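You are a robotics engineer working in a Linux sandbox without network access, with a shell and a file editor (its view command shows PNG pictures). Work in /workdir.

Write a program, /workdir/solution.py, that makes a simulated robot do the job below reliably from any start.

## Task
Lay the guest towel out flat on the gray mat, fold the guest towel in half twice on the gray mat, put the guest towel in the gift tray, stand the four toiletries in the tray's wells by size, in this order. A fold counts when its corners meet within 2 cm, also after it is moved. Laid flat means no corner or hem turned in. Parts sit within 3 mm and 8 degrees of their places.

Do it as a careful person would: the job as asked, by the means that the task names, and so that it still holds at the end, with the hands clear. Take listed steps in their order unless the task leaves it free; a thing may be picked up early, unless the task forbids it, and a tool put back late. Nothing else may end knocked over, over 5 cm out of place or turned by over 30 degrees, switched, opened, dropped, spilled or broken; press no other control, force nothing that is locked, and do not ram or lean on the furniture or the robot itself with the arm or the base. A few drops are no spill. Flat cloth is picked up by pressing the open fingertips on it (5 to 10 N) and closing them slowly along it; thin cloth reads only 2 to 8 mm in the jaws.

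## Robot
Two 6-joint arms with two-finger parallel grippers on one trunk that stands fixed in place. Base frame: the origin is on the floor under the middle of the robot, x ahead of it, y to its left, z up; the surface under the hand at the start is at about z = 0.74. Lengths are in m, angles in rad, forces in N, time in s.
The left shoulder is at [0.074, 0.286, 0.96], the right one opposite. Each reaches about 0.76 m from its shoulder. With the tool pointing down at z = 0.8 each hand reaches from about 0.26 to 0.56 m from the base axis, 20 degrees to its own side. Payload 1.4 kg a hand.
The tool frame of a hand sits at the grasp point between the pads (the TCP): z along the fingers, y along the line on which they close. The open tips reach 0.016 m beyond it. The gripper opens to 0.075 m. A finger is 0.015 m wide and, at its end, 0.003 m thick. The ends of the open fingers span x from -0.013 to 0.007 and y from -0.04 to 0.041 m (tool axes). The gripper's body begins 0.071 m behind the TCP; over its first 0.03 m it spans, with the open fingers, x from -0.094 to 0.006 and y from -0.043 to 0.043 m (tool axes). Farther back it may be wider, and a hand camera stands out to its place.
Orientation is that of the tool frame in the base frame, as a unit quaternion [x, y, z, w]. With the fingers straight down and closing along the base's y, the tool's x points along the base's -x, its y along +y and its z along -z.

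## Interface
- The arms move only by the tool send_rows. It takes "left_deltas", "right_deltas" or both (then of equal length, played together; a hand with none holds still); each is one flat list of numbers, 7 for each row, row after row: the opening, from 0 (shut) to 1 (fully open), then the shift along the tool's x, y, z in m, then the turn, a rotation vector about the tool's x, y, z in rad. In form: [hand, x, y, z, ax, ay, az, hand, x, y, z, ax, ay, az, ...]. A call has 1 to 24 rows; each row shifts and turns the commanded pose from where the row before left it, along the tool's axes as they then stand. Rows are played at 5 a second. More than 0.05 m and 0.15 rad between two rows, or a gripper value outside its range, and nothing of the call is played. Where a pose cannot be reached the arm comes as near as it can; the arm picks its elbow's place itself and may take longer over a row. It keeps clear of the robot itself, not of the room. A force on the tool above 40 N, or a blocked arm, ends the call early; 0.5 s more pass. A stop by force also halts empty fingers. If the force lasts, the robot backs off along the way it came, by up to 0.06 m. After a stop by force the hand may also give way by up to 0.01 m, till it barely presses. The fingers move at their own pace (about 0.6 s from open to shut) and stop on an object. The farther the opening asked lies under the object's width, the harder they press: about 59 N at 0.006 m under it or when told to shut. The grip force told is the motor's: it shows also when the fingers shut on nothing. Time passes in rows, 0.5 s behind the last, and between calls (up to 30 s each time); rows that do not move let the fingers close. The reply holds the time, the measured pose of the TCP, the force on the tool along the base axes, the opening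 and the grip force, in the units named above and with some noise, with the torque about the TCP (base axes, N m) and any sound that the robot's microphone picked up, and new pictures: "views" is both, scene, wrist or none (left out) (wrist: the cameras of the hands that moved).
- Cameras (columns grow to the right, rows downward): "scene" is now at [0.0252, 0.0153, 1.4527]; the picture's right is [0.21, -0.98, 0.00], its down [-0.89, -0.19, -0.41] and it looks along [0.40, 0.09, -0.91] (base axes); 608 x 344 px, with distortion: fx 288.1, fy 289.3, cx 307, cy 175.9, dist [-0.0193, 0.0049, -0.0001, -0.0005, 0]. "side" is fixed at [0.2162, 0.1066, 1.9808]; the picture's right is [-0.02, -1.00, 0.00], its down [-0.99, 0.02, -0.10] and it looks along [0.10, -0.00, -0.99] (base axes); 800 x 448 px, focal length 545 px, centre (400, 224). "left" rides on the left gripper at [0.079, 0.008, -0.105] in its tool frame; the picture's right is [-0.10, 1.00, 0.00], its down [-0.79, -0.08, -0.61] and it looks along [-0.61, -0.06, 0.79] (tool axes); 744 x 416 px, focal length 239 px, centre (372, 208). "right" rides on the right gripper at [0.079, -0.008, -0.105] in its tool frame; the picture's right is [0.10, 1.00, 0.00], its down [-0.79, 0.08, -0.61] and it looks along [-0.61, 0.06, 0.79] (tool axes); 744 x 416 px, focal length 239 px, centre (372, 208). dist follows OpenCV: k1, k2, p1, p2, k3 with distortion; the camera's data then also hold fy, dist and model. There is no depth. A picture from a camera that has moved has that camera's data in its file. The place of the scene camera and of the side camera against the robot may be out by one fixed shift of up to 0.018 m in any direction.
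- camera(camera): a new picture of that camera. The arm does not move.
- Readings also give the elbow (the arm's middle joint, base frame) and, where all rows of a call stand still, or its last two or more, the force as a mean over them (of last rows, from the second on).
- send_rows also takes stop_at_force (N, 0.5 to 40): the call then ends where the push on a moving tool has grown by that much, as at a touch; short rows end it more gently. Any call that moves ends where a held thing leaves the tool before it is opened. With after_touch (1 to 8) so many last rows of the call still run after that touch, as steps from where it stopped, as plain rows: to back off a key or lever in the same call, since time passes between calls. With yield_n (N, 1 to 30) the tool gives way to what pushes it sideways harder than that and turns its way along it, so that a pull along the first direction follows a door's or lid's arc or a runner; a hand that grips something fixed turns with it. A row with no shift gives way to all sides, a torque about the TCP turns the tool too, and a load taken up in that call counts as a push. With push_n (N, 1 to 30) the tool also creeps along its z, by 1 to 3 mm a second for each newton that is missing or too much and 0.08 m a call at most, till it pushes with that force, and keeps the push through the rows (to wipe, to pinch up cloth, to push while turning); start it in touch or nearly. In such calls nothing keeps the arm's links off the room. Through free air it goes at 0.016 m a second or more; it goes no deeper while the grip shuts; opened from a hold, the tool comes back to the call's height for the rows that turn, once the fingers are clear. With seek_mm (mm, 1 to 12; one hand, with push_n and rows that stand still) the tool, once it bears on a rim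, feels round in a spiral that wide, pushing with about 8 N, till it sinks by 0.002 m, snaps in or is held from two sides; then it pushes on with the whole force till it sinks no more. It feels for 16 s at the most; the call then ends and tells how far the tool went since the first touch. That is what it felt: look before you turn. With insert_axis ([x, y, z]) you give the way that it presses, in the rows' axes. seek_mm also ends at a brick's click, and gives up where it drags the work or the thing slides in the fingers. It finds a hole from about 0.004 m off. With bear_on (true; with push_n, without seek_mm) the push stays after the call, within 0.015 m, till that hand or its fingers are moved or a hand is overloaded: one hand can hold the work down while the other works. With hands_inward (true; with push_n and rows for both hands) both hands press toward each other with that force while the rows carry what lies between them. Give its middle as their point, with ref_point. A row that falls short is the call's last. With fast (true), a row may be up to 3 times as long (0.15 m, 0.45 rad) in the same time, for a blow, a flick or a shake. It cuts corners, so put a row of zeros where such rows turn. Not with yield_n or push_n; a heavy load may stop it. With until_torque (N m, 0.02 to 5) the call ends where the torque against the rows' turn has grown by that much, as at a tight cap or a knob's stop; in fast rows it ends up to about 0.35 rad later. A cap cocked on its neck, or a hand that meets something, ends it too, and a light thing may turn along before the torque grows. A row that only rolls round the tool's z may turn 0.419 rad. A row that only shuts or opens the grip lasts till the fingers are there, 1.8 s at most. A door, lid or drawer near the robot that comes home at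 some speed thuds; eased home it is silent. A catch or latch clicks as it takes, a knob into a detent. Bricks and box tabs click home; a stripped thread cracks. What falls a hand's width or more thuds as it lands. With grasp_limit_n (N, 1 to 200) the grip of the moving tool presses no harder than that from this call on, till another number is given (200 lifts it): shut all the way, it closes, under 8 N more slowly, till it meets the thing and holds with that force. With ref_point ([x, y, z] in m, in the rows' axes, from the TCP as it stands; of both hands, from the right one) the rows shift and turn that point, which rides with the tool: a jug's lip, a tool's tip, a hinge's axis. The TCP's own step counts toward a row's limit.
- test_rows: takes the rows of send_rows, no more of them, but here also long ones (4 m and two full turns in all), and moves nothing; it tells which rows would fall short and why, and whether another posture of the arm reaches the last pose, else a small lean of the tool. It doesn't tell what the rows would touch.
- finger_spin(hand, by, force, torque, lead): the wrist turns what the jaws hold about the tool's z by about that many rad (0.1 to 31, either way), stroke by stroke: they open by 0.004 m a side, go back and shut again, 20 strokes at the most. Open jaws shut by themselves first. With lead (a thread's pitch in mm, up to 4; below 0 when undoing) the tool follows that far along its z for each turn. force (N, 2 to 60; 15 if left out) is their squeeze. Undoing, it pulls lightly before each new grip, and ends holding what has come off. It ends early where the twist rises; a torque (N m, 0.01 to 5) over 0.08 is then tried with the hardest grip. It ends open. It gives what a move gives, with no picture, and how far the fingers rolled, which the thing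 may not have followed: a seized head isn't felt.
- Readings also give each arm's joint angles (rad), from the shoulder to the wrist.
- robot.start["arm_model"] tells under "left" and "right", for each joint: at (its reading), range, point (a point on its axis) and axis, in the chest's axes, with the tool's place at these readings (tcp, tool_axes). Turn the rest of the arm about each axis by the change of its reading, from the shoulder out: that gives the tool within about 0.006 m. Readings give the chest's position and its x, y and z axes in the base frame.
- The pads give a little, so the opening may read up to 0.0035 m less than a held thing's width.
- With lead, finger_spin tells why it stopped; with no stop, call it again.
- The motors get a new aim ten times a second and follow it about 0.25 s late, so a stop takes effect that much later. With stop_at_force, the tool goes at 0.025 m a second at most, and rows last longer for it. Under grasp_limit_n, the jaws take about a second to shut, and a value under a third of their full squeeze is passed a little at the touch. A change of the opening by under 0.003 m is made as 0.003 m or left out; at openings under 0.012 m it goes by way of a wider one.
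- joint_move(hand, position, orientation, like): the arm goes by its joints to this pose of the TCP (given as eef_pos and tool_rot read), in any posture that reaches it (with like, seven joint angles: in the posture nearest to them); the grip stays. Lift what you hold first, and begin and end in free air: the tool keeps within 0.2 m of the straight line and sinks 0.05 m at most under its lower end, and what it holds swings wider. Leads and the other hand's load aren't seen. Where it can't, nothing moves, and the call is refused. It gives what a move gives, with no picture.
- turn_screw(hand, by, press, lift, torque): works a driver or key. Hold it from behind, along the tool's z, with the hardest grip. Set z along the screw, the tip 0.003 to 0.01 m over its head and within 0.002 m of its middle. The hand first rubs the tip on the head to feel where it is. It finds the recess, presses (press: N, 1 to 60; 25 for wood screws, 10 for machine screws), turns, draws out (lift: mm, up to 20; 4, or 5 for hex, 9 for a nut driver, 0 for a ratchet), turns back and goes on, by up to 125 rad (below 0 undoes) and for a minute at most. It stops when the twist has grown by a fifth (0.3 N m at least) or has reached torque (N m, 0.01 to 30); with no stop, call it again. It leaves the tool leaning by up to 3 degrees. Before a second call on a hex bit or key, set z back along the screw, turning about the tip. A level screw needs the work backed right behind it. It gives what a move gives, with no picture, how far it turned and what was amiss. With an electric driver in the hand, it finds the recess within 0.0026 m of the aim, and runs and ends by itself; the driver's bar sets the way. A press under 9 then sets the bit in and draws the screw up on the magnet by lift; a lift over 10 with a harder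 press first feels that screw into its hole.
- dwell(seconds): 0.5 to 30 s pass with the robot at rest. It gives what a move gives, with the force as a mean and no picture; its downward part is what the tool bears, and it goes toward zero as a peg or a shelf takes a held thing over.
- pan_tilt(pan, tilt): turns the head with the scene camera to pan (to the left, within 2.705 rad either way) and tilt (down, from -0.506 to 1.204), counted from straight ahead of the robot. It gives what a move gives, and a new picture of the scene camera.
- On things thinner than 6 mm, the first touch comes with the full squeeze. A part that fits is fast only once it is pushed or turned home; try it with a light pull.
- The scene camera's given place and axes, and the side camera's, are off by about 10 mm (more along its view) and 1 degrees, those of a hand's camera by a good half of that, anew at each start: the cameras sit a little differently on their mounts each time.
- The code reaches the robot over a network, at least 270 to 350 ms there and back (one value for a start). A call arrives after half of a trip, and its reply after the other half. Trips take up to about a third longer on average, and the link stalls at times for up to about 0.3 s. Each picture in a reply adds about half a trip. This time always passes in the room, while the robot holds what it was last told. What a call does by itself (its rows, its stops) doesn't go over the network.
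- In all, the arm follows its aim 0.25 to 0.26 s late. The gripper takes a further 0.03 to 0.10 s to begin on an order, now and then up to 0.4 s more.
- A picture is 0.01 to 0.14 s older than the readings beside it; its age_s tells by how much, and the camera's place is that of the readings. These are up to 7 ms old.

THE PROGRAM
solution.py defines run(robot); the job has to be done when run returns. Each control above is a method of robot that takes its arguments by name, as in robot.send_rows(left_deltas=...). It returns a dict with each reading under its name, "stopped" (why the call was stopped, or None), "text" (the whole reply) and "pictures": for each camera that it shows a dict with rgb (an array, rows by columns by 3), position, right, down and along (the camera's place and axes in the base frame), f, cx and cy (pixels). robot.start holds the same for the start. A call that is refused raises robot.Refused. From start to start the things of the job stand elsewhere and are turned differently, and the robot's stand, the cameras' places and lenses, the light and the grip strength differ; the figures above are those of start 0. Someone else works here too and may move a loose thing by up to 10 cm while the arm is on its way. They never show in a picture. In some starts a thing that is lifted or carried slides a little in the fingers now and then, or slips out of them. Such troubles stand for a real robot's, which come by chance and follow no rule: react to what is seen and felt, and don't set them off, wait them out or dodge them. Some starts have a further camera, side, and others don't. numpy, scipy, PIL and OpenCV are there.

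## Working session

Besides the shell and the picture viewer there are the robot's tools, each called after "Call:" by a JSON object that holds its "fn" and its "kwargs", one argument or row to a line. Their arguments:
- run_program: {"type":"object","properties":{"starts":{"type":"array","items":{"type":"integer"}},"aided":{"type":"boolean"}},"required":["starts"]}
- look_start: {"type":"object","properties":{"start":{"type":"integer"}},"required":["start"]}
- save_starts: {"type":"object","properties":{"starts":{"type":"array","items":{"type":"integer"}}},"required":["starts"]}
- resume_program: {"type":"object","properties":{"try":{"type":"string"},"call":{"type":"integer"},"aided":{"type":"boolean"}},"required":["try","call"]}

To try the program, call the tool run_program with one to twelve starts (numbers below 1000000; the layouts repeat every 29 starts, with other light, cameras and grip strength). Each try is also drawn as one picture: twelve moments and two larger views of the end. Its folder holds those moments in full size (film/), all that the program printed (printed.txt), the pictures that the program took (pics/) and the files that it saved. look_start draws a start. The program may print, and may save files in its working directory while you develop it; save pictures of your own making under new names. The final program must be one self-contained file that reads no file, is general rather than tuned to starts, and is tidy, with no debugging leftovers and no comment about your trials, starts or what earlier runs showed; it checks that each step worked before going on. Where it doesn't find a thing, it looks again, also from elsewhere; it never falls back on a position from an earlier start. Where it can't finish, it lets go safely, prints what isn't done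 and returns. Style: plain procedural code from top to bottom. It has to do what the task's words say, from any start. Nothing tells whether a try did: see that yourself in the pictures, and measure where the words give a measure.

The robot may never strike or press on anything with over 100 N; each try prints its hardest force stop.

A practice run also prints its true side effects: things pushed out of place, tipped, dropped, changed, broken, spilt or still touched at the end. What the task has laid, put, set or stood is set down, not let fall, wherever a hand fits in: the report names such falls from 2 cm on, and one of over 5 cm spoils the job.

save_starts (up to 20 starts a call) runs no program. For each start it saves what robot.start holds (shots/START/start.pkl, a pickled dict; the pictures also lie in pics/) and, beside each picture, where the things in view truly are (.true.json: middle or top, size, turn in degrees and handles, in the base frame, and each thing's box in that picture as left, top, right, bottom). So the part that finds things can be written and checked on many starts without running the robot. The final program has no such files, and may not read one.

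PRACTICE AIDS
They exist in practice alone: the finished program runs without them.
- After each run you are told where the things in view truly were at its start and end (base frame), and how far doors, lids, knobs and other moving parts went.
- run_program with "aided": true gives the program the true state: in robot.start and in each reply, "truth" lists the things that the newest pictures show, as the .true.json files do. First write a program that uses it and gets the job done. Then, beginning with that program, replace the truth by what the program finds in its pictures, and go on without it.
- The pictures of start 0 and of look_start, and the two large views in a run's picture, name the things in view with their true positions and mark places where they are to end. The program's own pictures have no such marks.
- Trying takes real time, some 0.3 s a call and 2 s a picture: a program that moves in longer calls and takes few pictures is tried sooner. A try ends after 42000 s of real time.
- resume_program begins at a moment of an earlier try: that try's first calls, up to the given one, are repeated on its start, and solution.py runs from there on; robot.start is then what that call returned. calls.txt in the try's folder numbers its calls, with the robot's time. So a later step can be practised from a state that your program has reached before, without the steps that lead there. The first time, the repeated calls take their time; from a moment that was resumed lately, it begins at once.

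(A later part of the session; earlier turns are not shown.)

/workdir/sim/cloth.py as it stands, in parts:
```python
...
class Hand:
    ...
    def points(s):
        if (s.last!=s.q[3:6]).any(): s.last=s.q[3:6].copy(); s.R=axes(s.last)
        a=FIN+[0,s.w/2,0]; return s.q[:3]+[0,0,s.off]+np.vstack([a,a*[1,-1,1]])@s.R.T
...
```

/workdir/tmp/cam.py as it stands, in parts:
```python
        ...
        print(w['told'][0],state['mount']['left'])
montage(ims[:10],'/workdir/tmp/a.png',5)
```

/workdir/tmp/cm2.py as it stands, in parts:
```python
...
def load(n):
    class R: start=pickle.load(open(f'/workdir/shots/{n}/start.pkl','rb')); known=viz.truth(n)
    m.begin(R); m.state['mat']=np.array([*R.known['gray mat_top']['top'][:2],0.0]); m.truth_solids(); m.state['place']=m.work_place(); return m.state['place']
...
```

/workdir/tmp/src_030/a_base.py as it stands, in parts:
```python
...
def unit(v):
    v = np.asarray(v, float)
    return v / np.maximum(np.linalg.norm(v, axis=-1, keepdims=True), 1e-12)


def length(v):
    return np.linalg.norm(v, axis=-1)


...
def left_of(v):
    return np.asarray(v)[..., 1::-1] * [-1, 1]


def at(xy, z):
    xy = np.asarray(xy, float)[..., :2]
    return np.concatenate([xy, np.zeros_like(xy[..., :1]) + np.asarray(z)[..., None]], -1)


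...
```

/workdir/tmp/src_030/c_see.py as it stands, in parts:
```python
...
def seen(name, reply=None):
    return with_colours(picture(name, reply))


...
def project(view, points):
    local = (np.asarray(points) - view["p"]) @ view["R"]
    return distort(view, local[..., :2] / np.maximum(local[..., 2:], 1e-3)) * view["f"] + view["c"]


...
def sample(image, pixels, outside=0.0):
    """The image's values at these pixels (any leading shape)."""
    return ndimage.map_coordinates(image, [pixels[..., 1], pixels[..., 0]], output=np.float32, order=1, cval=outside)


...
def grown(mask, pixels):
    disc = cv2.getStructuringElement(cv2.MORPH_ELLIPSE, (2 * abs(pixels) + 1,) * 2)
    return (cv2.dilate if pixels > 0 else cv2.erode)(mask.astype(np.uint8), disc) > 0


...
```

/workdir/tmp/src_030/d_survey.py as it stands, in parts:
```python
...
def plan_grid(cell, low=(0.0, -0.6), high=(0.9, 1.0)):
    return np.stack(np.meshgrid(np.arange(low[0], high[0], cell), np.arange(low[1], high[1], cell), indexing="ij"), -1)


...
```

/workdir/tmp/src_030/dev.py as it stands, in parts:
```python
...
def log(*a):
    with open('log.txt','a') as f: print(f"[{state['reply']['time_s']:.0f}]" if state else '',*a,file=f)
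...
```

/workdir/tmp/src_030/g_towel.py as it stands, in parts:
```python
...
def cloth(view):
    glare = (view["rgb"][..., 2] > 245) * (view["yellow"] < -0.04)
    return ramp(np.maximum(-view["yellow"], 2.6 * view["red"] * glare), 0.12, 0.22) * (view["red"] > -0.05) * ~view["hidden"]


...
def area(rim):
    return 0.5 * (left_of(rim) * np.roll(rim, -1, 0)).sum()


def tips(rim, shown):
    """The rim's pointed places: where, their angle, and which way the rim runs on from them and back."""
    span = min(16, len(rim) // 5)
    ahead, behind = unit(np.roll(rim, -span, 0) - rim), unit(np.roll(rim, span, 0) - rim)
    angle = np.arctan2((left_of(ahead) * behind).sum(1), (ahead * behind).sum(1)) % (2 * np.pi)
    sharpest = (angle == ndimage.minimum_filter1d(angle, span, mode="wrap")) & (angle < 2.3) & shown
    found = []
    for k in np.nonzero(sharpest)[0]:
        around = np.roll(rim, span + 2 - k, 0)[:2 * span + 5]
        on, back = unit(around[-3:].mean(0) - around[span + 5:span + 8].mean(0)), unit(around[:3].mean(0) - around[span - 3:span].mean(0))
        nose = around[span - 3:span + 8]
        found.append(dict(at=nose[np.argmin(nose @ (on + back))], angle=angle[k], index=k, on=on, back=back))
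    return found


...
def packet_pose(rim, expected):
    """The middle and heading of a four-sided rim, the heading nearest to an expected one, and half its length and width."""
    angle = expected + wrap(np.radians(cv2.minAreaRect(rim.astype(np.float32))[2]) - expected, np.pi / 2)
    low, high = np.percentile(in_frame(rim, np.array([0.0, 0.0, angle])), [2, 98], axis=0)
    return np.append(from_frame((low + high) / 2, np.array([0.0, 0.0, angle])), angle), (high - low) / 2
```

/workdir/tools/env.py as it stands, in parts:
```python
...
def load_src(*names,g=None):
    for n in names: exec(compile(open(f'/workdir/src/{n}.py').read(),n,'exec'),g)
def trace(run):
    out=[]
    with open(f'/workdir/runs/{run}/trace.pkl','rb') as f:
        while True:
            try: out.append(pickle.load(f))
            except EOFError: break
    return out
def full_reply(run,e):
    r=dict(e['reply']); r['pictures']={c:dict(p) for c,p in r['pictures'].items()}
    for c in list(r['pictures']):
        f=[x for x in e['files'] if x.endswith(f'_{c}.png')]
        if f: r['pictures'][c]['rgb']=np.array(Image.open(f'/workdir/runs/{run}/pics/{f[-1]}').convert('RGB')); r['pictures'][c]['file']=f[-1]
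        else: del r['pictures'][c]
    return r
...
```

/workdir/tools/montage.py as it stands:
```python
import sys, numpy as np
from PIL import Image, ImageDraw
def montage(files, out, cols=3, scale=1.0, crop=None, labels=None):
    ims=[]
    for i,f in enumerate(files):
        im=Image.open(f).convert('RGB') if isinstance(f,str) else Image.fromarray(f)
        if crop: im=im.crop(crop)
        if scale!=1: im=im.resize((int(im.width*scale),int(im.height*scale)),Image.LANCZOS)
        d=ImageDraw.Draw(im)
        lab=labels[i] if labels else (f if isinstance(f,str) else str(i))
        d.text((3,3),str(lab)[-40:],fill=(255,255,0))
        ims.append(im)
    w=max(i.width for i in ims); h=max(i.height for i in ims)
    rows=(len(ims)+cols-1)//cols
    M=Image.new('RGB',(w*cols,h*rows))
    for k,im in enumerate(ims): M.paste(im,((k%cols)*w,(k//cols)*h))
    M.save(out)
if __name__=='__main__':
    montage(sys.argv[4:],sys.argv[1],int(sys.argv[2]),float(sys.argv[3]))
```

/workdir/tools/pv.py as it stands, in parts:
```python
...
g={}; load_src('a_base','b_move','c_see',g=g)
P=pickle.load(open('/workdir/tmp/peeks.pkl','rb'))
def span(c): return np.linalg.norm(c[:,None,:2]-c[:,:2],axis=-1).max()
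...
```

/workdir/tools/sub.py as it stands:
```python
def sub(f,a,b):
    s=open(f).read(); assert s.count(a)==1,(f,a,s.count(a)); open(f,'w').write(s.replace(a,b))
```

```bash
cd /workdir && python3 tools/f1.py 029 030 | tail -45; cat tools/cc.py | head -30
```

```text
030_start2681  203 2.8 | +0.2 -0.4 0.9 | +0.3 +0.2 | -3.6 -0.7 4.8 | +9.0 +9.0 | +4.1 | 0.00 0.00 | +0.1 -0.0
030_start2764  256 5.7 | +0.2 -0.9 1.3 | +1.0 +0.6 | -3.8 -1.6 3.4 | +9.0 +9.0 | +5.0 | 0.00 0.00 | -0.1 +0.1
030_start2578  288 3.4 | +0.2 -1.1 1.4 | +0.2 +0.4 | -3.2 -1.5 3.2 | +9.0 +9.0 | +3.6 | 0.00 0.00 | +0.1 +0.1
030_start2546  533 8.5 | +0.4 -1.7 1.0 | +0.3 +1.0 | -3.5 -0.3 4.1 | +9.0 +9.0 | +4.2 | 0.00 0.00 | -0.0 +0.1
029_start2180  752 3.2 | +0.5 -0.8 1.1 | +0.0 +1.2 | -4.0 -1.1 3.2 | +9.0 +9.0 | +4.5 | 0.00 0.00 | -0.0 -0.1
029_start2302  206 2.9 | +0.6 -0.1 1.2 | +0.1 +0.1 | -3.7 -0.8 3.1 | +9.0 +9.0 | +4.4 | 0.00 0.00 | +0.1 +0.0
030_start2608  214 4.3 | +0.9 -0.7 1.2 | -0.4 +1.1 | -3.4 -0.8 3.0 | +9.0 +9.0 | +3.9 | 0.00 0.00 | +0.1 +0.2
030_start2681  657 5.3 | +1.0 -1.2 0.3 | +0.3 +0.2 | -3.4 -0.3 4.5 | +9.0 +9.0 | +4.7 | 0.00 0.00 | -0.0 +0.1
029_start2211  176 3.5 | +1.2 -1.4 1.1 | +0.0 +0.4 | -3.9 -1.3 3.5 | +9.0 +9.0 | +5.1 | 0.00 0.00 | +0.1 +0.1
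030_start2514  548 3.1 | +1.7 -1.1 0.2 | +0.9 +0.6 | -3.4 -1.2 4.2 | +9.0 +9.0 | +6.0 | 0.00 0.00 | +0.0 +0.1
030_start2719  258 3.5 | +1.8 -1.2 1.2 | -0.3 +0.4 | -3.5 -2.0 3.3 | +9.0 +9.0 | +5.0 | 0.00 0.00 | +0.1 +0.0
030_start2471  463 3.1 | +2.5 -0.3 0.5 | +1.4 +0.0 | -4.0 -1.6 3.1 | +9.0 +9.0 | +7.9 | 0.00 0.00 | -0.1 -0.1
030_start2750  280 3.6 | +3.0 -0.9 0.5 | +2.4 +1.2 | -3.3 -1.7 3.0 | +9.0 +9.0 | +8.7 | 0.00 0.00 | +0.1 +0.1
right w | err x, out, z | lower moved x y | held rel lower x y z | seen err x y | held moved x | tilt lean | poise x z
029_start2334  676 6.0 | -1.2 +0.5 0.8 | +0.2 +0.2 | -3.7 -0.2 4.7 | -0.3 -0.9 | +2.7 | 0.40 0.00 | +0.1 +0.1
030_start2546  533 5.1 | -1.0 +0.9 1.6 | -0.3 +0.8 | -3.7 -0.1 3.5 | -0.8 -1.0 | +2.4 | 0.30 0.00 | +0.1 +0.1
030_start2546  837 3.7 | -1.0 +0.4 1.6 | +0.1 +0.1 | -3.8 +0.6 3.8 | -0.6 -0.9 | +2.9 | 0.25 0.00 | -0.1 +0.1
030_start2764  256 4.9 | -1.0 +0.5 1.0 | -0.4 +0.3 | -3.5 -0.7 4.6 | -0.2 -0.4 | +2.1 | 0.15 0.00 | +0.2 +0.0
030_start2578  288 5.1 | -0.8 +1.0 0.7 | +1.0 +0.7 | -3.9 -0.9 4.6 | -0.6 -0.9 | +4.1 | 0.35 0.00 | -0.0 -0.1
030_start2681  657 2.8 | -0.8 +0.8 1.4 | -0.1 +0.1 | -3.8 +0.1 3.3 | -0.6 -0.8 | +2.9 | 0.20 0.00 | +0.0 -0.1
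029_start2426  204 4.5 | -0.6 +0.1 0.9 | +0.1 +0.8 | -3.5 +0.1 3.9 | -0.7 -0.9 | +3.0 | 0.40 0.00 | +0.2 +0.2
030_start2514  548 2.7 | -0.6 +0.7 1.1 | -0.1 +0.5 | -3.8 -0.8 5.0 | -0.1 -0.8 | +3.1 | 0.35 0.00 | -0.3 -0.1
030_start2608  214 4.1 | -0.4 +0.7 1.0 | +0.1 +1.1 | -3.7 -0.4 3.8 | -0.7 -1.1 | +3.4 | 0.45 0.00 | +0.0 +0.2
030_start2651  373 4.4 | -0.4 +0.3 0.5 | -0.1 +0.9 | -3.8 +0.6 6.0 | +0.2 -0.3 | +3.3 | 0.45 0.00 | +0.0 +0.2
029_start2088  213 4.2 | -0.3 +0.8 0.4 | +0.5 +0.4 | -3.2 -0.2 4.2 | +0.1 -0.5 | +3.4 | 0.15 0.00 | +0.1 +0.1
029_start2271  448 4.7 | -0.3 -0.4 0.8 | +0.0 +0.2 | -3.3 -0.2 4.2 | +0.1 -0.3 | +3.0 | 0.05 0.00 | -0.1 -0.2
029_start2302  206 3.4 | -0.3 +0.1 0.6 | +0.5 +0.4 | -3.7 +0.4 4.4 | -0.7 -1.4 | +3.9 | 0.30 0.20 | +0.3 +0.2
029_start2211  176 4.7 | -0.2 +0.4 0.6 | +0.0 +0.7 | -3.4 +0.3 4.4 | -0.5 -1.1 | +3.2 | 0.10 0.00 | +0.0 -0.0
030_start2578  825 4.4 | -0.2 -0.0 0.6 | +0.3 +0.7 | -3.7 -0.6 4.7 | -0.4 -0.8 | +3.8 | 0.40 0.00 | +0.0 +0.1
030_start2611  593 2.6 | -0.2 -0.3 0.6 | +0.2 +0.2 | -3.6 +1.1 5.4 | -0.3 +1.1 | +3.6 | 0.45 0.00 | -0.1 +0.0
030_start2681  203 5.9 | -0.2 +0.4 0.6 | +0.5 +0.4 | -3.7 -0.4 4.4 | -0.5 -0.9 | +4.0 | 0.35 0.00 | +0.1 -0.2
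030_start2608  568 4.5 | -0.1 -0.0 0.6 | +0.3 +0.4 | -3.4 -0.3 4.5 | -0.6 -1.0 | +3.6 | 0.45 0.00 | +0.2 +0.1
029_start2119  206 3.6 | -0.1 -0.0 1.2 | +0.2 +1.0 | -3.6 +0.1 3.5 | -0.2 -0.6 | +3.7 | 0.35 0.00 | +0.1 -0.0
030_start2611  241 5.0 | +0.1 -0.0 1.0 | +0.3 +0.7 | -3.7 -0.3 4.4 | -0.5 -0.8 | +4.1 | 0.45 0.00 | -0.1 +0.0
029_start2365  206 3.6 | +0.1 +0.2 1.1 | +0.1 +0.4 | -3.3 +0.6 3.9 | -0.1 -0.4 | +3.5 | 0.10 0.00 | +0.2 -0.1
029_start2241  209 4.8 | +0.2 -0.0 0.6 | +0.2 +0.8 | -3.6 +0.3 4.3 | -0.2 -0.9 | +4.0 | 0.45 0.00 | +0.1 +0.4
030_start2764  734 7.0 | +0.2 -0.2 0.5 | +0.8 +0.7 | -3.8 +0.4 4.1 | -0.2 -0.1 | +4.8 | 0.10 0.20 | +0.2 -0.1
029_start2180  752 3.8 | +0.3 -0.3 0.7 | -0.2 +1.1 | -3.4 -0.8 5.2 | +0.1 -0.6 | +3.5 | 0.40 0.00 | +0.2 +0.2
030_start2719  258 2.7 | +0.4 +0.2 0.9 | -0.2 +0.3 | -3.4 -0.4 3.9 | -0.5 -0.9 | +3.6 | 0.20 0.00 | +0.0 +0.2
029_start2149  210 5.6 | +0.5 -0.4 0.4 | -0.3 +1.4 | -3.7 -0.5 5.2 | -0.5 -1.2 | +3.9 | 0.25 0.20 | +0.1 +0.2
030_start2471  463 4.2 | +0.5 +0.1 0.5 | +0.5 +0.6 | -3.7 -0.2 4.7 | -0.1 -0.8 | +4.7 | 0.20 0.20 | +0.1 +0.1
030_start2750  280 4.8 | +1.0 +0.7 1.0 | +0.4 +1.8 | -3.3 -0.3 5.1 | -0.4 -1.5 | +4.7 | 0.60 0.00 | +0.3 +0.5
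030_start2514  204 3.5 | +1.1 -0.3 1.0 | -0.5 +1.0 | -3.5 +0.3 3.5 | -0.2 -0.9 | +4.1 | 0.25 0.20 | -0.0 -0.2
030_start2440  577 5.0 | +1.6 -0.2 0.8 | -0.2 +1.3 | -3.4 +0.2 3.9 | -0.4 -1.5 | +4.8 | 0.45 0.00 | +0.4 +0.1
030_start2611  984 3.6 | +1.6 -0.2 0.8 | -0.2 +1.8 | -3.2 +0.0 4.3 | -0.6 -1.1 | +4.6 | 0.45 0.00 | +0.4 +0.1
# cc.py RUN : clamp carries stage by stage; corners (L1..L4) along/across/z relative to the grip's spot (cm)
import sys,re,glob,numpy as np
for d in sorted(glob.glob(f'/workdir/runs/{sys.argv[1]}_*')):
    order=None; last=None; how=''
    L=[l for l in open(d+'/log.txt') if not l.startswith('  #')]
    for i,l in enumerate(L):
        m=re.match(r"\[\d+\] how (.*)",l)
        if m: how=m[1].replace(' ',''); ask=eval(m[1])[0]
        m=re.match(r'\[(\d+)\] ([\w ]+?) TOWEL (\[\[.*?\]\])',l)
        k=re.match(r'\[\d+\] carry (\w+) (\S+) \[(.*?)\] \[(.*?)\] \[(.*?)\]',l)
        if k: side=int(k[2]); t0,t1=np.array(k[3].split(),float),np.array(k[4].split(),float); before=last; print(d[-9:],l.split()[0],how,k[1],side,t0[1],t1[1])
        k=re.match(r'\[\d+\] closed \w+ \[(.*?)\] ([\d.]+)',l)
        if k: w=float(k[2])*1000
        if not m: continue
        c=np.array(eval(m[3]))*100
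        if m[2]=='fold1':
            y=np.argsort(c[:,1]); R=y[:2][np.argsort(c[y[:2],2])]; Lf=y[2:][np.argsort(c[y[2:],2])]; order=[Lf[0],Lf[1],R[1],R[0]][::-1]
        if order is None: continue
        c=c[order]; last=c
        def show(tag,c,yaw,o):
            out=-np.array([np.cos(yaw+side*np.pi/2),np.sin(yaw+side*np.pi/2)]); q=(c[:,:2]-o[:2])@np.array([out,[-out[1],out[0]]]).T
            print('    %-8s al %s  ac %s  z %s'%(tag,*(' '.join('%+.1f'%x for x in v) for v in (q[:,0],q[:,1],c[:,2]-74.13))))
        if m[2]=='nipped' and how: show('before',before,t0[0],before[0]); show('w%.1f'%w,c,t0[0],before[0]); st=[]
        if m[2] in('over4','opened','landed') and how: st.append((m[2],c))
        if m[2] in('after mat','after tray') and how:
            for tag,cc in st[1:]: show(tag,cc,t1[0],c[0])
            show('after',c,t1[0],c[0]); st=[]
```

```bash
cd /workdir && cat > tmp/v3.py <<'EOF'
# fold-1 ends: strip width from the scene camera against the true overshoot of the top layer
import sys,re,glob,pickle,numpy as np
sys.path.insert(0,'/workdir/tools')
from env import *
np.set_printoptions(precision=1,suppress=True,linewidth=200)
g={}; load_src('a_base','b_move','c_see','d_survey','e_tray','f_hand','g_towel',g=g)
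rows=[]; prow=[]
for d in sorted(glob.glob('/workdir/runs/02[789]_*')+glob.glob('/workdir/runs/030_*')):
    run=d.split('/')[-1]; tr=trace(run); by={e['n']:e for e in tr}
    class R: start=full_reply(run,tr[0])
    g['state'].clear(); g['begin'](R); last=None
    for l in open(d+'/log.txt'):
        if l.startswith('  #'):
            if 'scene.png' in l: last=int(l.split()[0][1:])
            continue
        m=re.match(r'\[(\d+)\] (fold1) TOWEL (\[\[.*?\]\])',l)
        if not m: continue
        c=np.array(eval(m[3])); e=by[last]; g['state'].update({a:b for a,b in by.get(last+1,e)['st'].items() if b is not None})
        rep=full_reply(run,e); rep={**by[last-1]['reply'],**rep}
        rim,shown=g['outline'](g['seen']('scene',rep),g['state']['mat'][:2],0.6,0.002,0.749)
        nl,nr,fr,fl=g['corners_of'](rim); al=g['unit'](nl-nr); ah=-g['left_of'](al)
        y=np.argsort(c[:,1]); Rr=y[:2][np.argsort(c[y[:2],2])]; L=y[2:][np.argsort(c[y[2:],2])]
        dl,dr=c[L[1],:2]-c[L[0],:2],c[Rr[1],:2]-c[Rr[0],:2]
        if max(np.linalg.norm(dl),np.linalg.norm(dr))>0.045 or np.linalg.norm(c[L[0]]-c[Rr[0]])<0.34: continue
        rows+=[((fl-nl)@ah,dl@ah,dl@al,0),((fr-nr)@ah,dr@ah,-dr@al,1)]
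R=np.array(rows)*1000
for k in (0,1):
    r=R[R[:,3]==1000*k]; r=r[np.argsort(r[:,1])]
    print(' '.join(f"{b:+.0f}:{a:.0f}" for a,b in r[:,:2]))
    res=r[:,0]-np.abs(r[:,1])/2; print('resid',res.mean(),res.std())
EOF
python3 tmp/v3.py
```

```text
-15:131 -13:126 -11:130 -9:112 -8:128 -8:126 -6:124 -5:114 -5:113 -4:123 -4:129 -4:125 -3:126 -3:119 -3:127 -3:121 -2:121 -2:121 -2:124 -2:122 -2:123 -1:122 -1:123 -1:127 -1:128 -1:114 -1:125 -0:127 -0:125 -0:122 +1:124 +1:118 +2:121 +2:124 +2:124 +2:125 +2:123 +2:125 +3:124 +3:123 +4:125 +4:122 +4:114 +5:124 +5:115 +6:127 +6:124 +7:125 +8:128 +8:127 +8:119 +9:124 +9:128 +9:127 +11:129 +11:124 +13:124 +17:128 +17:129 +17:130 +18:129 +25:133 +30:135 +31:133
resid 120.9173987457514 3.9824100314939272
-16:129 -13:127 -12:130 -10:127 -10:126 -10:126 -10:130 -9:127 -9:126 -9:128 -8:127 -8:122 -7:118 -6:124 -6:126 -6:125 -6:124 -5:127 -5:126 -5:123 -4:120 -4:123 -4:120 -4:127 -4:118 -3:124 -3:123 -3:122 -2:124 -2:124 -2:122 -2:129 -2:122 -1:122 -1:127 -1:122 -1:128 -1:125 -0:119 -0:123 -0:121 +1:121 +1:125 +1:124 +2:123 +2:122 +2:122 +3:124 +3:124 +3:125 +4:124 +4:123 +5:124 +5:123 +6:124 +7:122 +11:130 +11:129 +11:131 +11:131 +15:133 +16:132 +16:125 +17:132
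resid 122.0408123210292 2.452780084734234
```

```bash
cd /workdir && cat >> src/g_towel.py <<'EOF'


def steps_along(light):
    """How sharply a picture changes from row to row, along the straight piece that shows it best."""
    v, u = np.meshgrid(np.arange(-14, 15), np.arange(-14, 15))
    found = []
    for slope in np.linspace(-0.6, 0.6, 11):
        across, along = u * np.cos(slope) + v * np.sin(slope), v * np.cos(slope) - u * np.sin(slope)
        odd = across * np.exp(-0.5 * (across / 1.2) ** 2 - 0.5 * (along / 6) ** 2)
        found.append(np.abs(cv2.filter2D(light, -1, (2 * odd / np.abs(odd).sum()).astype(np.float32))))
    return np.max(found, 0)


def corner_stack(view, guess, axes, z):
    """The top layer's corner and those that stick out from under it, along two outward axes, and how smooth the top is.

    None if the picture doesn't show them."""
    cell = 0.00075
    grid = plan_grid(cell, (-0.085, -0.085), (0.04, 0.04))
    pixels = project(view, at(guess + grid @ axes, z))
    on, blind = grown(grown(sample(cloth(view), pixels) > 0.5, 2), -2), sample(view["hidden"], pixels, 1.0) > 0
    if blind[length(grid + 0.008) < 0.02].any() or on.mean() < 0.15:
        return None
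    light = sample(view["light"], pixels)
    steps = steps_along(light), steps_along(light.T.copy()).T
    strength = np.maximum(*steps)
    limit = max(0.012, P_K * np.percentile(strength[on], 25))
    labels = ndimage.label(grown(on & (strength < limit), -1))[0]
    top = labels == 1 + np.bincount(labels[(grid < -0.025).all(-1)], minlength=2)[1:].argmax()
    i, j = np.unravel_index(np.argmax(np.where(top, grid.sum(-1), -1)), top.shape)
    runs = steps[0][i:, max(j - 4, 0):j + 1].mean(1), steps[1][max(i - 4, 0):i + 1, j:].mean(0)
    corner = grid[i, j] + cell * np.array([np.argmax((run > limit) & (run >= np.roll(run, -1))) for run in runs])
    inner = (np.abs(grid - corner + 0.028) < 0.02).all(-1) & ~grown(blind, 8)
    rim = max(cv2.findContours(grown(grown(on, -1), 1).astype(np.uint8), cv2.RETR_EXTERNAL, cv2.CHAIN_APPROX_NONE)[0], key=len)
    rim = grid[rim[:, 0, 1], rim[:, 0, 0]]
    rim = rim if area(rim) > 0 else rim[::-1]
    onward, back, angle = bends(rim, 7)
    sharp = (angle == ndimage.minimum_filter1d(angle, 7, mode="wrap")) & (angle < 2.15) & ((onward + back).max(1) < 0.2)
    outer = np.vstack([rim[sharp & (rim > -0.045).all(1)], rim[np.argmax(rim.sum(1))]])
    DEBUG.update(light=light, on=on, top=top, limit=limit)
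    return np.vstack([corner + [0.0012, 0.0], outer - 0.001]), top[inner].sum() / max(inner.sum(), 300)


def widest(points):
    return length(points[:, None] - points).max()
EOF
python3 - <<'EOF'
import sys; sys.path.insert(0,'/workdir/tools')
from sub import sub
f='/workdir/src/g_towel.py'
sub(f,'''def tips(rim, shown):''','''def bends(rim, span):
    """Which way an anticlockwise rim runs on and back from each of its points, and the angle within."""
    onward, back = unit(np.roll(rim, -span, 0) - rim), unit(np.roll(rim, span, 0) - rim)
    return onward, back, np.arctan2((left_of(onward) * back).sum(1), (onward * back).sum(1)) % (2 * np.pi)


def tips(rim, shown):''')
sub(f,'''    ahead, behind = unit(np.roll(rim, -span, 0) - rim), unit(np.roll(rim, span, 0) - rim)
    angle = np.arctan2((left_of(ahead) * behind).sum(1), (ahead * behind).sum(1)) % (2 * np.pi)
''','''    angle = bends(rim, span)[2]
''')
EOF
cat > tmp/v2.py <<'EOF'
import sys,pickle,cv2,numpy as np
sys.path.insert(0,'/workdir/tools')
from env import *
np.set_printoptions(precision=1,suppress=True,linewidth=200)
g={}; load_src('a_base','b_move','c_see','d_survey','e_tray','f_hand','g_towel',g=g)
g.update(P_K=3.0,DEBUG={})
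for a in sys.argv[3:]: exec(a,g)
P=pickle.load(open('/workdir/tmp/peeks.pkl','rb'))
def span(c): return np.linalg.norm(c[:,None,:2]-c[:,:2],axis=-1).max()
S=[p for p in P if p['tag']==sys.argv[1] and (p['tag']=='top2' or span(p['c'])<0.045)]
print(len(S)); ims,labs=[],[]; rows=[]; none=0
for p in S:
    g['state'].update(cast=p['cast'])
    v=g['with_colours']({**p['view'],'rgb':np.array(Image.open(p['view']['file']).convert('RGB'))}); c=p['c']
    if p['tag']=='top2':
        near=np.argsort(np.linalg.norm(c[:,:2]-v['p'][:2],axis=1))[:2]; s=np.sign(c[near,1].mean()-c[:,1].mean()); c=c[near]; c=c[np.argsort(c[:,2])]
        if span(c)>0.04: continue
        axes=np.array([g['ray'](p['mat'][2]),s*g['left_of'](g['ray'](p['mat'][2]))]); guess=c[:,:2].mean(0)+0.004*axes.sum(0); z=0.7413+0.009
    else:
        if p['run'][:3]=='027': c=c[::-1]
        pose,half=p['pose']; s=-1 if p['run'][:3]=='027' else 1; guess=g['from_frame'](half*[1,s],pose); axes=np.array([g['ray'](pose[2]),s*g['left_of'](g['ray'](pose[2]))]); z=(0.7565 if c[:,2].min()>0.755 else 0.7413)+0.018
    r=g['corner_stack'](v,guess,axes,z); d=g['DEBUG']; T=(c[:,:2]-guess)@axes.T
    if r is None: none+=1; continue
    pts,smooth=r; est=span(pts)
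    vis=[k for k in range(len(T)) if not any((T[k]<T[j]+0.002).all() for j in range(k+1,len(T)))]
    rows.append((est,span(T[vis]),span(T),*(pts[0]-T[-1]),d['limit'],smooth/1000))
    if eval(sys.argv[2],dict(est=est,vis=span(T[vis]),true=span(T),err=np.linalg.norm(pts[0]-T[-1]),smooth=smooth)):
        light=d['light']; im=np.dstack([np.clip((light-np.median(light[d['on']]))*300+150,0,255)]*3).astype(np.uint8)
        im[d['top'],2]=255; im[~d['on'],1]//=2
        im=cv2.resize(im,None,fx=1.6,fy=1.6); px=lambda q:tuple(np.round((q[::-1]+0.085)/0.00075*1.6).astype(int))
        for q,col in zip(T,[(255,0,0),(255,255,0),(0,255,0),(0,255,255)][-len(T):]): cv2.circle(im,px(q),2,col,-1)
        cv2.circle(im,px(pts[0]),5,(0,255,255),1)
        for q in pts[1:]: cv2.circle(im,px(q),5,(255,255,255),1)
        ims.append(im); labs.append(f"{p['run'][:3]}_{p['run'][9:]} {p['t']} e{100*est:.1f} v{100*span(T[vis]):.1f} t{100*span(T):.1f} s{smooth:.2f}")
R=np.array(rows)*1000; print('none',none,'rough',(R[:,6]<0.8).sum()); R=R[R[:,6]>=0.8]; e=R[:,0]-R[:,1]
print('est-vis pct',np.percentile(e,[5,16,50,84,95]),'est-true',np.percentile(R[:,0]-R[:,2],[5,16,50,84,95]),'top err',np.percentile(R[:,3:5],[16,50,84],axis=0).T,'limit',np.percentile(R[:,5],[5,50,95]))
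print(len(ims)); ims and montage(ims[:24],'/workdir/tmp/a.png',6,labels=labs)
EOF
python3 tmp/v2.py top4 "False"; python3 tmp/v2.py top2 "abs(est-true)>0.004 or smooth<0.8"
```

```text
86
none 3 rough 14
est-vis pct [-7.1 -3.1  0.   1.9  6.7] est-true [-21.7  -9.6  -0.9   1.6   4.8] top err [[-2.2  0.7  4.9]
 [-3.9 -0.8  2.3]] limit [38.3 50.5 79.8]
0
60
none 0 rough 1
est-vis pct [-8.9 -1.9  0.3  3.   3.9] est-true [-12.   -2.8  -0.3   1.6   2.9] top err [[-3.5 -0.5  2.9]
 [-0.   2.   4.5]] limit [34.6 45.4 60.6]
11
```

View /workdir/tmp/a.png

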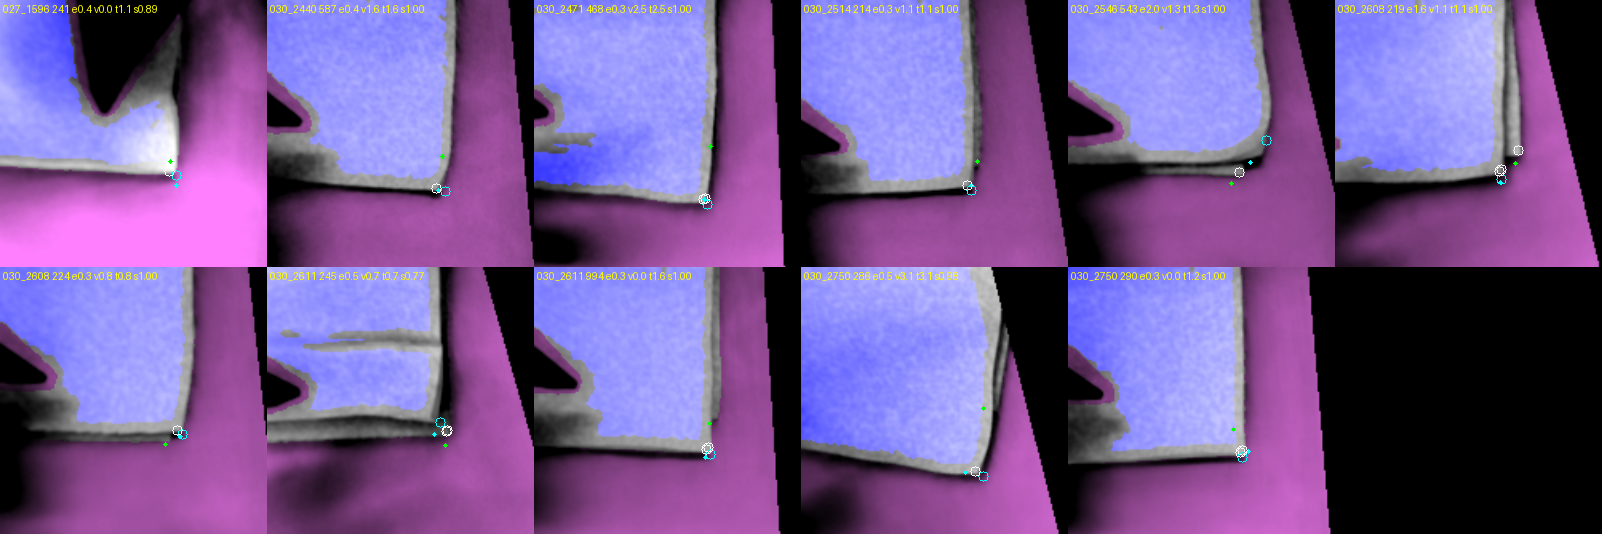

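```bash
cd /workdir && python3 tools/ops.py 030 depth2 squeeze | uniq | grep -E "fold1|fold2|stroke|start" | cut -c1-170 | head -90; grep -h "stroked" runs/030_*/log.txt | awk '{printf "%.3f ",$3}'
```

```text
start2440 [525]{'depth2': None, 'squeeze': None}
    577 fold1 stays(-0.1 +1.6) moves(+0.4 -0.0) top 2.7 w5.0 w4.3
    627 fold2      al -0.1 +0.8 -0.8  ac +1.6 +1.4 +1.6  z [0.  0.8 1.6 2.4] gap 1.6 span 1.7 top 4.5 w15.5 cant0.60
    651 after stroke al +1.0 +0.4 +0.5  ac +3.2 +2.3 +3.1  z [0.  0.7 4.  4. ] gap -0.1 span 3.3 top 4.7
    692 fold1 stays(-5.4 +0.7) moves(-3.8 +0.2) top 6.3 w11.5
start2471 [417]{'depth2': None, 'squeeze': None}
    463 fold1 stays(+0.1 +0.5) moves(+0.4 +2.5) top 2.3 w4.2 w3.1
    512 fold2      al -0.0 +3.7 +0.7  ac +0.5 +0.8 -1.2  z [0.  0.5 1.4 3.4] gap 3.0 span 3.7 top 5.1 w13.6 cant0.40
    531 after stroke al +0.1 +3.7 +2.5  ac +0.5 +0.7 -1.7  z [0.  0.5 1.4 1.4] gap 1.2 span 3.7 top 5.1
start2514 [154]{'depth2': None, 'squeeze': None}
    204 fold1 stays(-0.4 +1.1) moves(+0.3 -0.1) top 2.2 w3.5 w4.7
    254 fold2      al -0.3 +0.1 -1.6  ac +1.0 +1.3 +1.6  z [0.  0.9 1.9 2.2] gap 1.7 span 2.3 top 4.3 w13.3 cant0.60
    278 after stroke al +0.8 +1.2 +1.0  ac +0.9 +0.2 -0.4  z [0.  0.8 1.8 4. ] gap 0.2 span 1.4 top 4.2
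    318 fold1 stays(-4.1 -0.9) moves(-4.4 -3.0) top 5.9 w11.7
    548 fold1 stays(+0.7 -0.6) moves(+1.1 +1.7) top 2.3 w2.7 w3.1
    572 fold1 stays(+0.7 -0.5) moves(+1.2 +1.7) top 2.3
    608 fold2      al +0.7 +0.6 -0.7  ac -0.6 +0.9 -0.6  z [0.  0.9 1.2 1.9] gap 1.2 span 1.9 top 4.9 w12.5 cant0.80
    629 after stroke al -0.6 +0.8 -0.6  ac -0.8 -0.7 +0.6  z [0.  0.9 1.2 1.9] gap 1.4 span 1.9 top 4.7
start2546 [483]{'depth2': None, 'squeeze': None}
    533 fold1 stays(+0.9 -1.0) moves(+1.7 +0.4) top 2.6 w5.1 w8.5
    583 fold2      al +0.9 +0.5 -0.4  ac -0.8 +0.4 -0.0  z [0.  1.3 1.3 2.7] gap 0.9 span 1.5 top 4.0 w11.9 cant0.70
    605 after stroke al +1.0 +0.4 -0.3  ac -0.7 +0.7 +0.2  z [0.  1.1 1.1 2.5] gap 0.7 span 1.6 top 3.9
    837 fold1 stays(+0.4 -1.0) moves(+0.7 -0.3) top 2.7 w3.7 w4.8
    862 fold1 stays(+0.3 -0.9) moves(+0.8 -0.3) top 2.4
    902 fold2      al +0.4 +0.3 -1.5  ac -0.8 -0.0 +0.4  z [0.  1.1 1.5 2.9] gap 1.8 span 2.2 top 4.1 w16.7 cant0.90
    926 after stroke al -0.6 +0.0 +0.4  ac -0.4 -0.4 +1.5  z [0.  0.8 1.3 2.9] gap -0.4 span 2.1 top 4.0
start2578 [239]{'depth2': None, 'squeeze': None}
    288 fold1 stays(+1.0 -0.9) moves(+1.1 +0.1) top 2.2 w5.1 w3.4
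    338 fold2      al +0.7 +1.2 -0.2  ac -0.7 -0.3 -0.7  z [0.  0.5 0.9 2.4] gap 1.4 span 1.5 top 4.6 w16.0 cant0.65
    360 after stroke al +0.6 +1.1 -0.2  ac -0.7 -0.3 -0.7  z [0.  0.5 0.9 1.9] gap 1.3 span 1.4 top 4.6
    402 fold1 stays(-20.1 -1.7) moves(+0.8 +0.0) top 4.3 w11.2
    825 fold1 stays(+0.0 -0.2) moves(+0.1 -0.8) top 2.3 w4.4 w3.1
    849 fold1 stays(-0.0 -0.1) moves(+0.1 -0.8) top 2.3
    890 fold2      al -0.1 +4.3 +2.1  ac -0.1 -0.8 +0.9  z [0.  0.6 0.1 1.7] gap 2.2 span 4.5 top 3.5 w14.3 cant0.85
    914 after stroke al -0.1 +4.3 +2.1  ac -0.1 -0.8 +0.9  z [0.  0.6 0.1 1.6] gap 2.2 span 4.5 top 3.4
start2608 [161]{'depth2': None, 'squeeze': None}
    214 fold1 stays(+0.7 -0.4) moves(+0.8 +0.9) top 2.2 w4.1 w4.3
    263 fold2      al +0.6 +0.8 -0.4  ac -0.4 +0.6 -0.2  z [0.  0.7 1.  2.2] gap 1.2 span 1.5 top 3.9 w13.7 cant0.80
    289 after stroke al +0.4 +0.8 +0.2  ac -0.3 +0.7 -0.1  z [0.  0.6 1.  2. ] gap 0.6 span 1.1 top 3.9
    568 fold1 stays(+0.0 -0.1) moves(+0.1 -0.2) top 2.1 w4.5 w2.7
    592 fold1 stays(-0.0 -0.1) moves(+0.1 -0.3) top 2.1
    632 fold2      al -0.1 +0.4 -0.9  ac -0.1 +0.1 +0.6  z [0.  0.6 2.4 2.4] gap 1.3 span 1.4 top 3.9 w13.9 cant0.80
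    657 after stroke al +0.0 +0.8 +0.1  ac -0.1 +0.0 +0.8  z [0.  0.6 2.8 2.4] gap 0.7 span 1.0 top 4.8
start2611 [189]{'depth2': None, 'squeeze': None}
    241 fold1 stays(+0.0 +0.1) moves(+0.5 -0.5) top 2.3 w5.0 w4.6
    263 fold1 stays(-0.1 +0.1) moves(+0.5 +0.1) top 2.4
    306 fold2      al -0.2 +0.2 -1.3  ac +0.1 +1.1 +0.2  z [0.  0.6 0.6 3. ] gap 1.5 span 1.7 top 4.2 w14.9 cant0.76
    330 after stroke al -1.2 -1.9 -1.3  ac -0.0 +0.7 -0.4  z [0.  0.4 0.9 4.4] gap -0.6 span 2.0 top 4.6
    593 fold1 stays(-0.3 -0.2) moves(+0.7 -1.3) top 2.4 w2.6 w2.6
    643 fold2      al -0.3 +1.4 -0.6  ac -0.3 -1.0 +0.8  z [0.  0.6 1.1 1.8] gap 2.0 span 2.7 top 4.2 w6.6 cant0.45
    667 after stroke al -0.2 -1.2 +0.1  ac -0.2 -0.5 +1.2  z [0.  0.3 1.1 3.5] gap -1.3 span 2.1 top 5.5
    984 fold1 stays(-0.3 +1.6) moves(+0.2 -0.1) top 2.0 w3.6 w4.0
    1007 fold1 stays(-0.3 +1.5) moves(+0.2 -0.1) top 2.0
    1050 fold2      al -0.2 +0.4 -1.2  ac +1.6 +2.1 +2.0  z [0.  0.3 1.2 1.5] gap 1.5 span 2.3 top 4.0 w12.5 cant0.75
    1069 after stroke al -0.3 +0.4 -1.2  ac +1.5 +2.1 +2.1  z [0.  0.3 1.1 1.5] gap 1.5 span 2.4 top 4.0
start2651 [323]{'depth2': None, 'squeeze': None}
    373 fold1 stays(+0.3 -0.4) moves(+0.7 -0.2) top 2.8 w4.4 w3.3
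    396 fold1 stays(+0.4 -0.4) moves(+0.7 -0.3) top 2.7
    436 fold2      al +0.3 +1.3 -0.8  ac -0.4 +0.0 +0.3  z [0.  0.5 1.6 1.7] gap 2.1 span 2.1 top 4.3 w12.9 cant0.71
    460 after stroke al +0.4 +1.3 +0.0  ac -0.4 -0.1 +0.4  z [0.  0.5 1.5 1.7] gap 1.3 span 1.4 top 4.4
start2681 [157]{'depth2': None, 'squeeze': None}
    203 fold1 stays(+0.4 -0.2) moves(+0.4 +0.2) top 2.3 w5.9 w2.8
    226 fold1 stays(+0.4 -0.2) moves(+0.3 +0.2) top 2.2
    267 fold2      al +0.2 +1.1 -0.6  ac -0.1 +0.4 +0.4  z [0.  0.6 1.3 1.8] gap 1.7 span 1.7 top 4.1 w11.5 cant0.80
    292 after stroke al +0.2 +1.2 -0.4  ac -0.2 +0.3 +0.4  z [0.  0.6 1.3 1.8] gap 1.6 span 1.6 top 4.1
    333 fold1 stays(-22.6 -2.3) moves(+0.8 -0.4) top 3.3 w10.5
    657 fold1 stays(+0.8 -0.8) moves(+1.2 +1.0) top 2.2 w2.8 w5.3
    707 fold2      al +0.4 +0.5 +0.5  ac -0.8 +1.7 +0.7  z [0.  1.2 2.8 3.4] gap -0.0 span 2.6 top 3.6 w13.3 cant0.56
    728 after stroke al +1.2 +3.7 +2.9  ac -0.9 +0.6 -0.8  z [0.  1.1 5.  5.8] gap 0.8 span 3.7 top 6.0
start2719 [209]{'depth2': None, 'squeeze': None}
    258 fold1 stays(+0.2 +0.4) moves(+1.3 +1.7) top 2.3 w2.7 w3.5
    286 fold1 stays(+0.2 +0.3) moves(+1.3 +1.7) top 2.3
    325 fold2      al +0.3 +0.6 -1.0  ac +0.4 +0.6 -1.1  z [0.  0.8 1.3 2.2] gap 1.6 span 2.3 top 5.8 w15.6 cant0.80
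    348 after stroke al +0.4 +0.6 -0.8  ac +0.5 +0.7 -1.0  z [0.  0.8 1.3 2.1] gap 1.4 span 2.2 top 5.9
    387 fold1 stays(-21.0 -0.2) moves(+0.8 +0.3) top 3.1 w14.4
start2750 [230]{'depth2': None, 'squeeze': None}
    280 fold1 stays(+0.7 +1.0) moves(+0.8 +3.0) top 2.6 w4.8 w3.6
    304 fold1 stays(+0.7 +1.1) moves(+0.8 +3.0) top 2.3
    346 fold2      al +0.5 +1.2 -0.4  ac +1.1 +1.5 -1.5  z [0.  0.5 1.1 2.1] gap 1.6 span 3.4 top 4.8 w12.4 cant0.80
    370 after stroke al +0.5 +1.2 -0.1  ac +1.1 +1.5 -1.4  z [0.  0.5 1.2 2.1] gap 1.3 span 3.2 top 4.8
    408 fold1 stays(-21.5 -1.0) moves(+1.6 +2.4) top 3.6 w14.6
start2764 [205]{'depth2': None, 'squeeze': None}
    256 fold1 stays(+0.5 -1.0) moves(+0.9 +0.2) top 2.2 w4.9 w5.7
    288 fold1 stays(+0.5 -0.9) moves(+0.9 +0.2) top 2.2
    328 fold2      al +0.5 +0.8 -1.9  ac -0.9 -1.1 -1.5  z [0.  0.7 1.2 1.9] gap 2.7 span 2.8 top 5.2 w10.1 cant0.75
    352 after stroke al +0.5 +0.9 -0.8  ac -0.9 -1.0 -2.0  z [0.  0.6 1.2 1.9] gap 1.6 span 2.2 top 5.1
    392 fold1 stays(-22.6 -2.3) moves(+0.0 +0.0) top 3.7 w12.5
    734 fold1 stays(-0.2 +0.2) moves(-0.2 -0.4) top 2.6 w7.0 w4.7
    787 fold2      al -0.4 +0.2 -4.0  ac +0.2 -0.4 +0.7  z [0.  0.5 1.1 1.6] gap 4.1 span 4.3 top 5.0 w14.8 cant0.35
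    811 after stroke al +0.4 -0.4 +0.6  ac +0.4 -0.6 +3.3  z [0.  0.4 0.8 1.6] gap -1.0 span 4.1 top 4.7
0.021 0.028 0.021 0.021 0.021 0.020 0.024 0.026 0.025 0.020 0.023 0.024 0.024 0.022 0.026 0.025 0.028 0.023 0.024 0.023 
```

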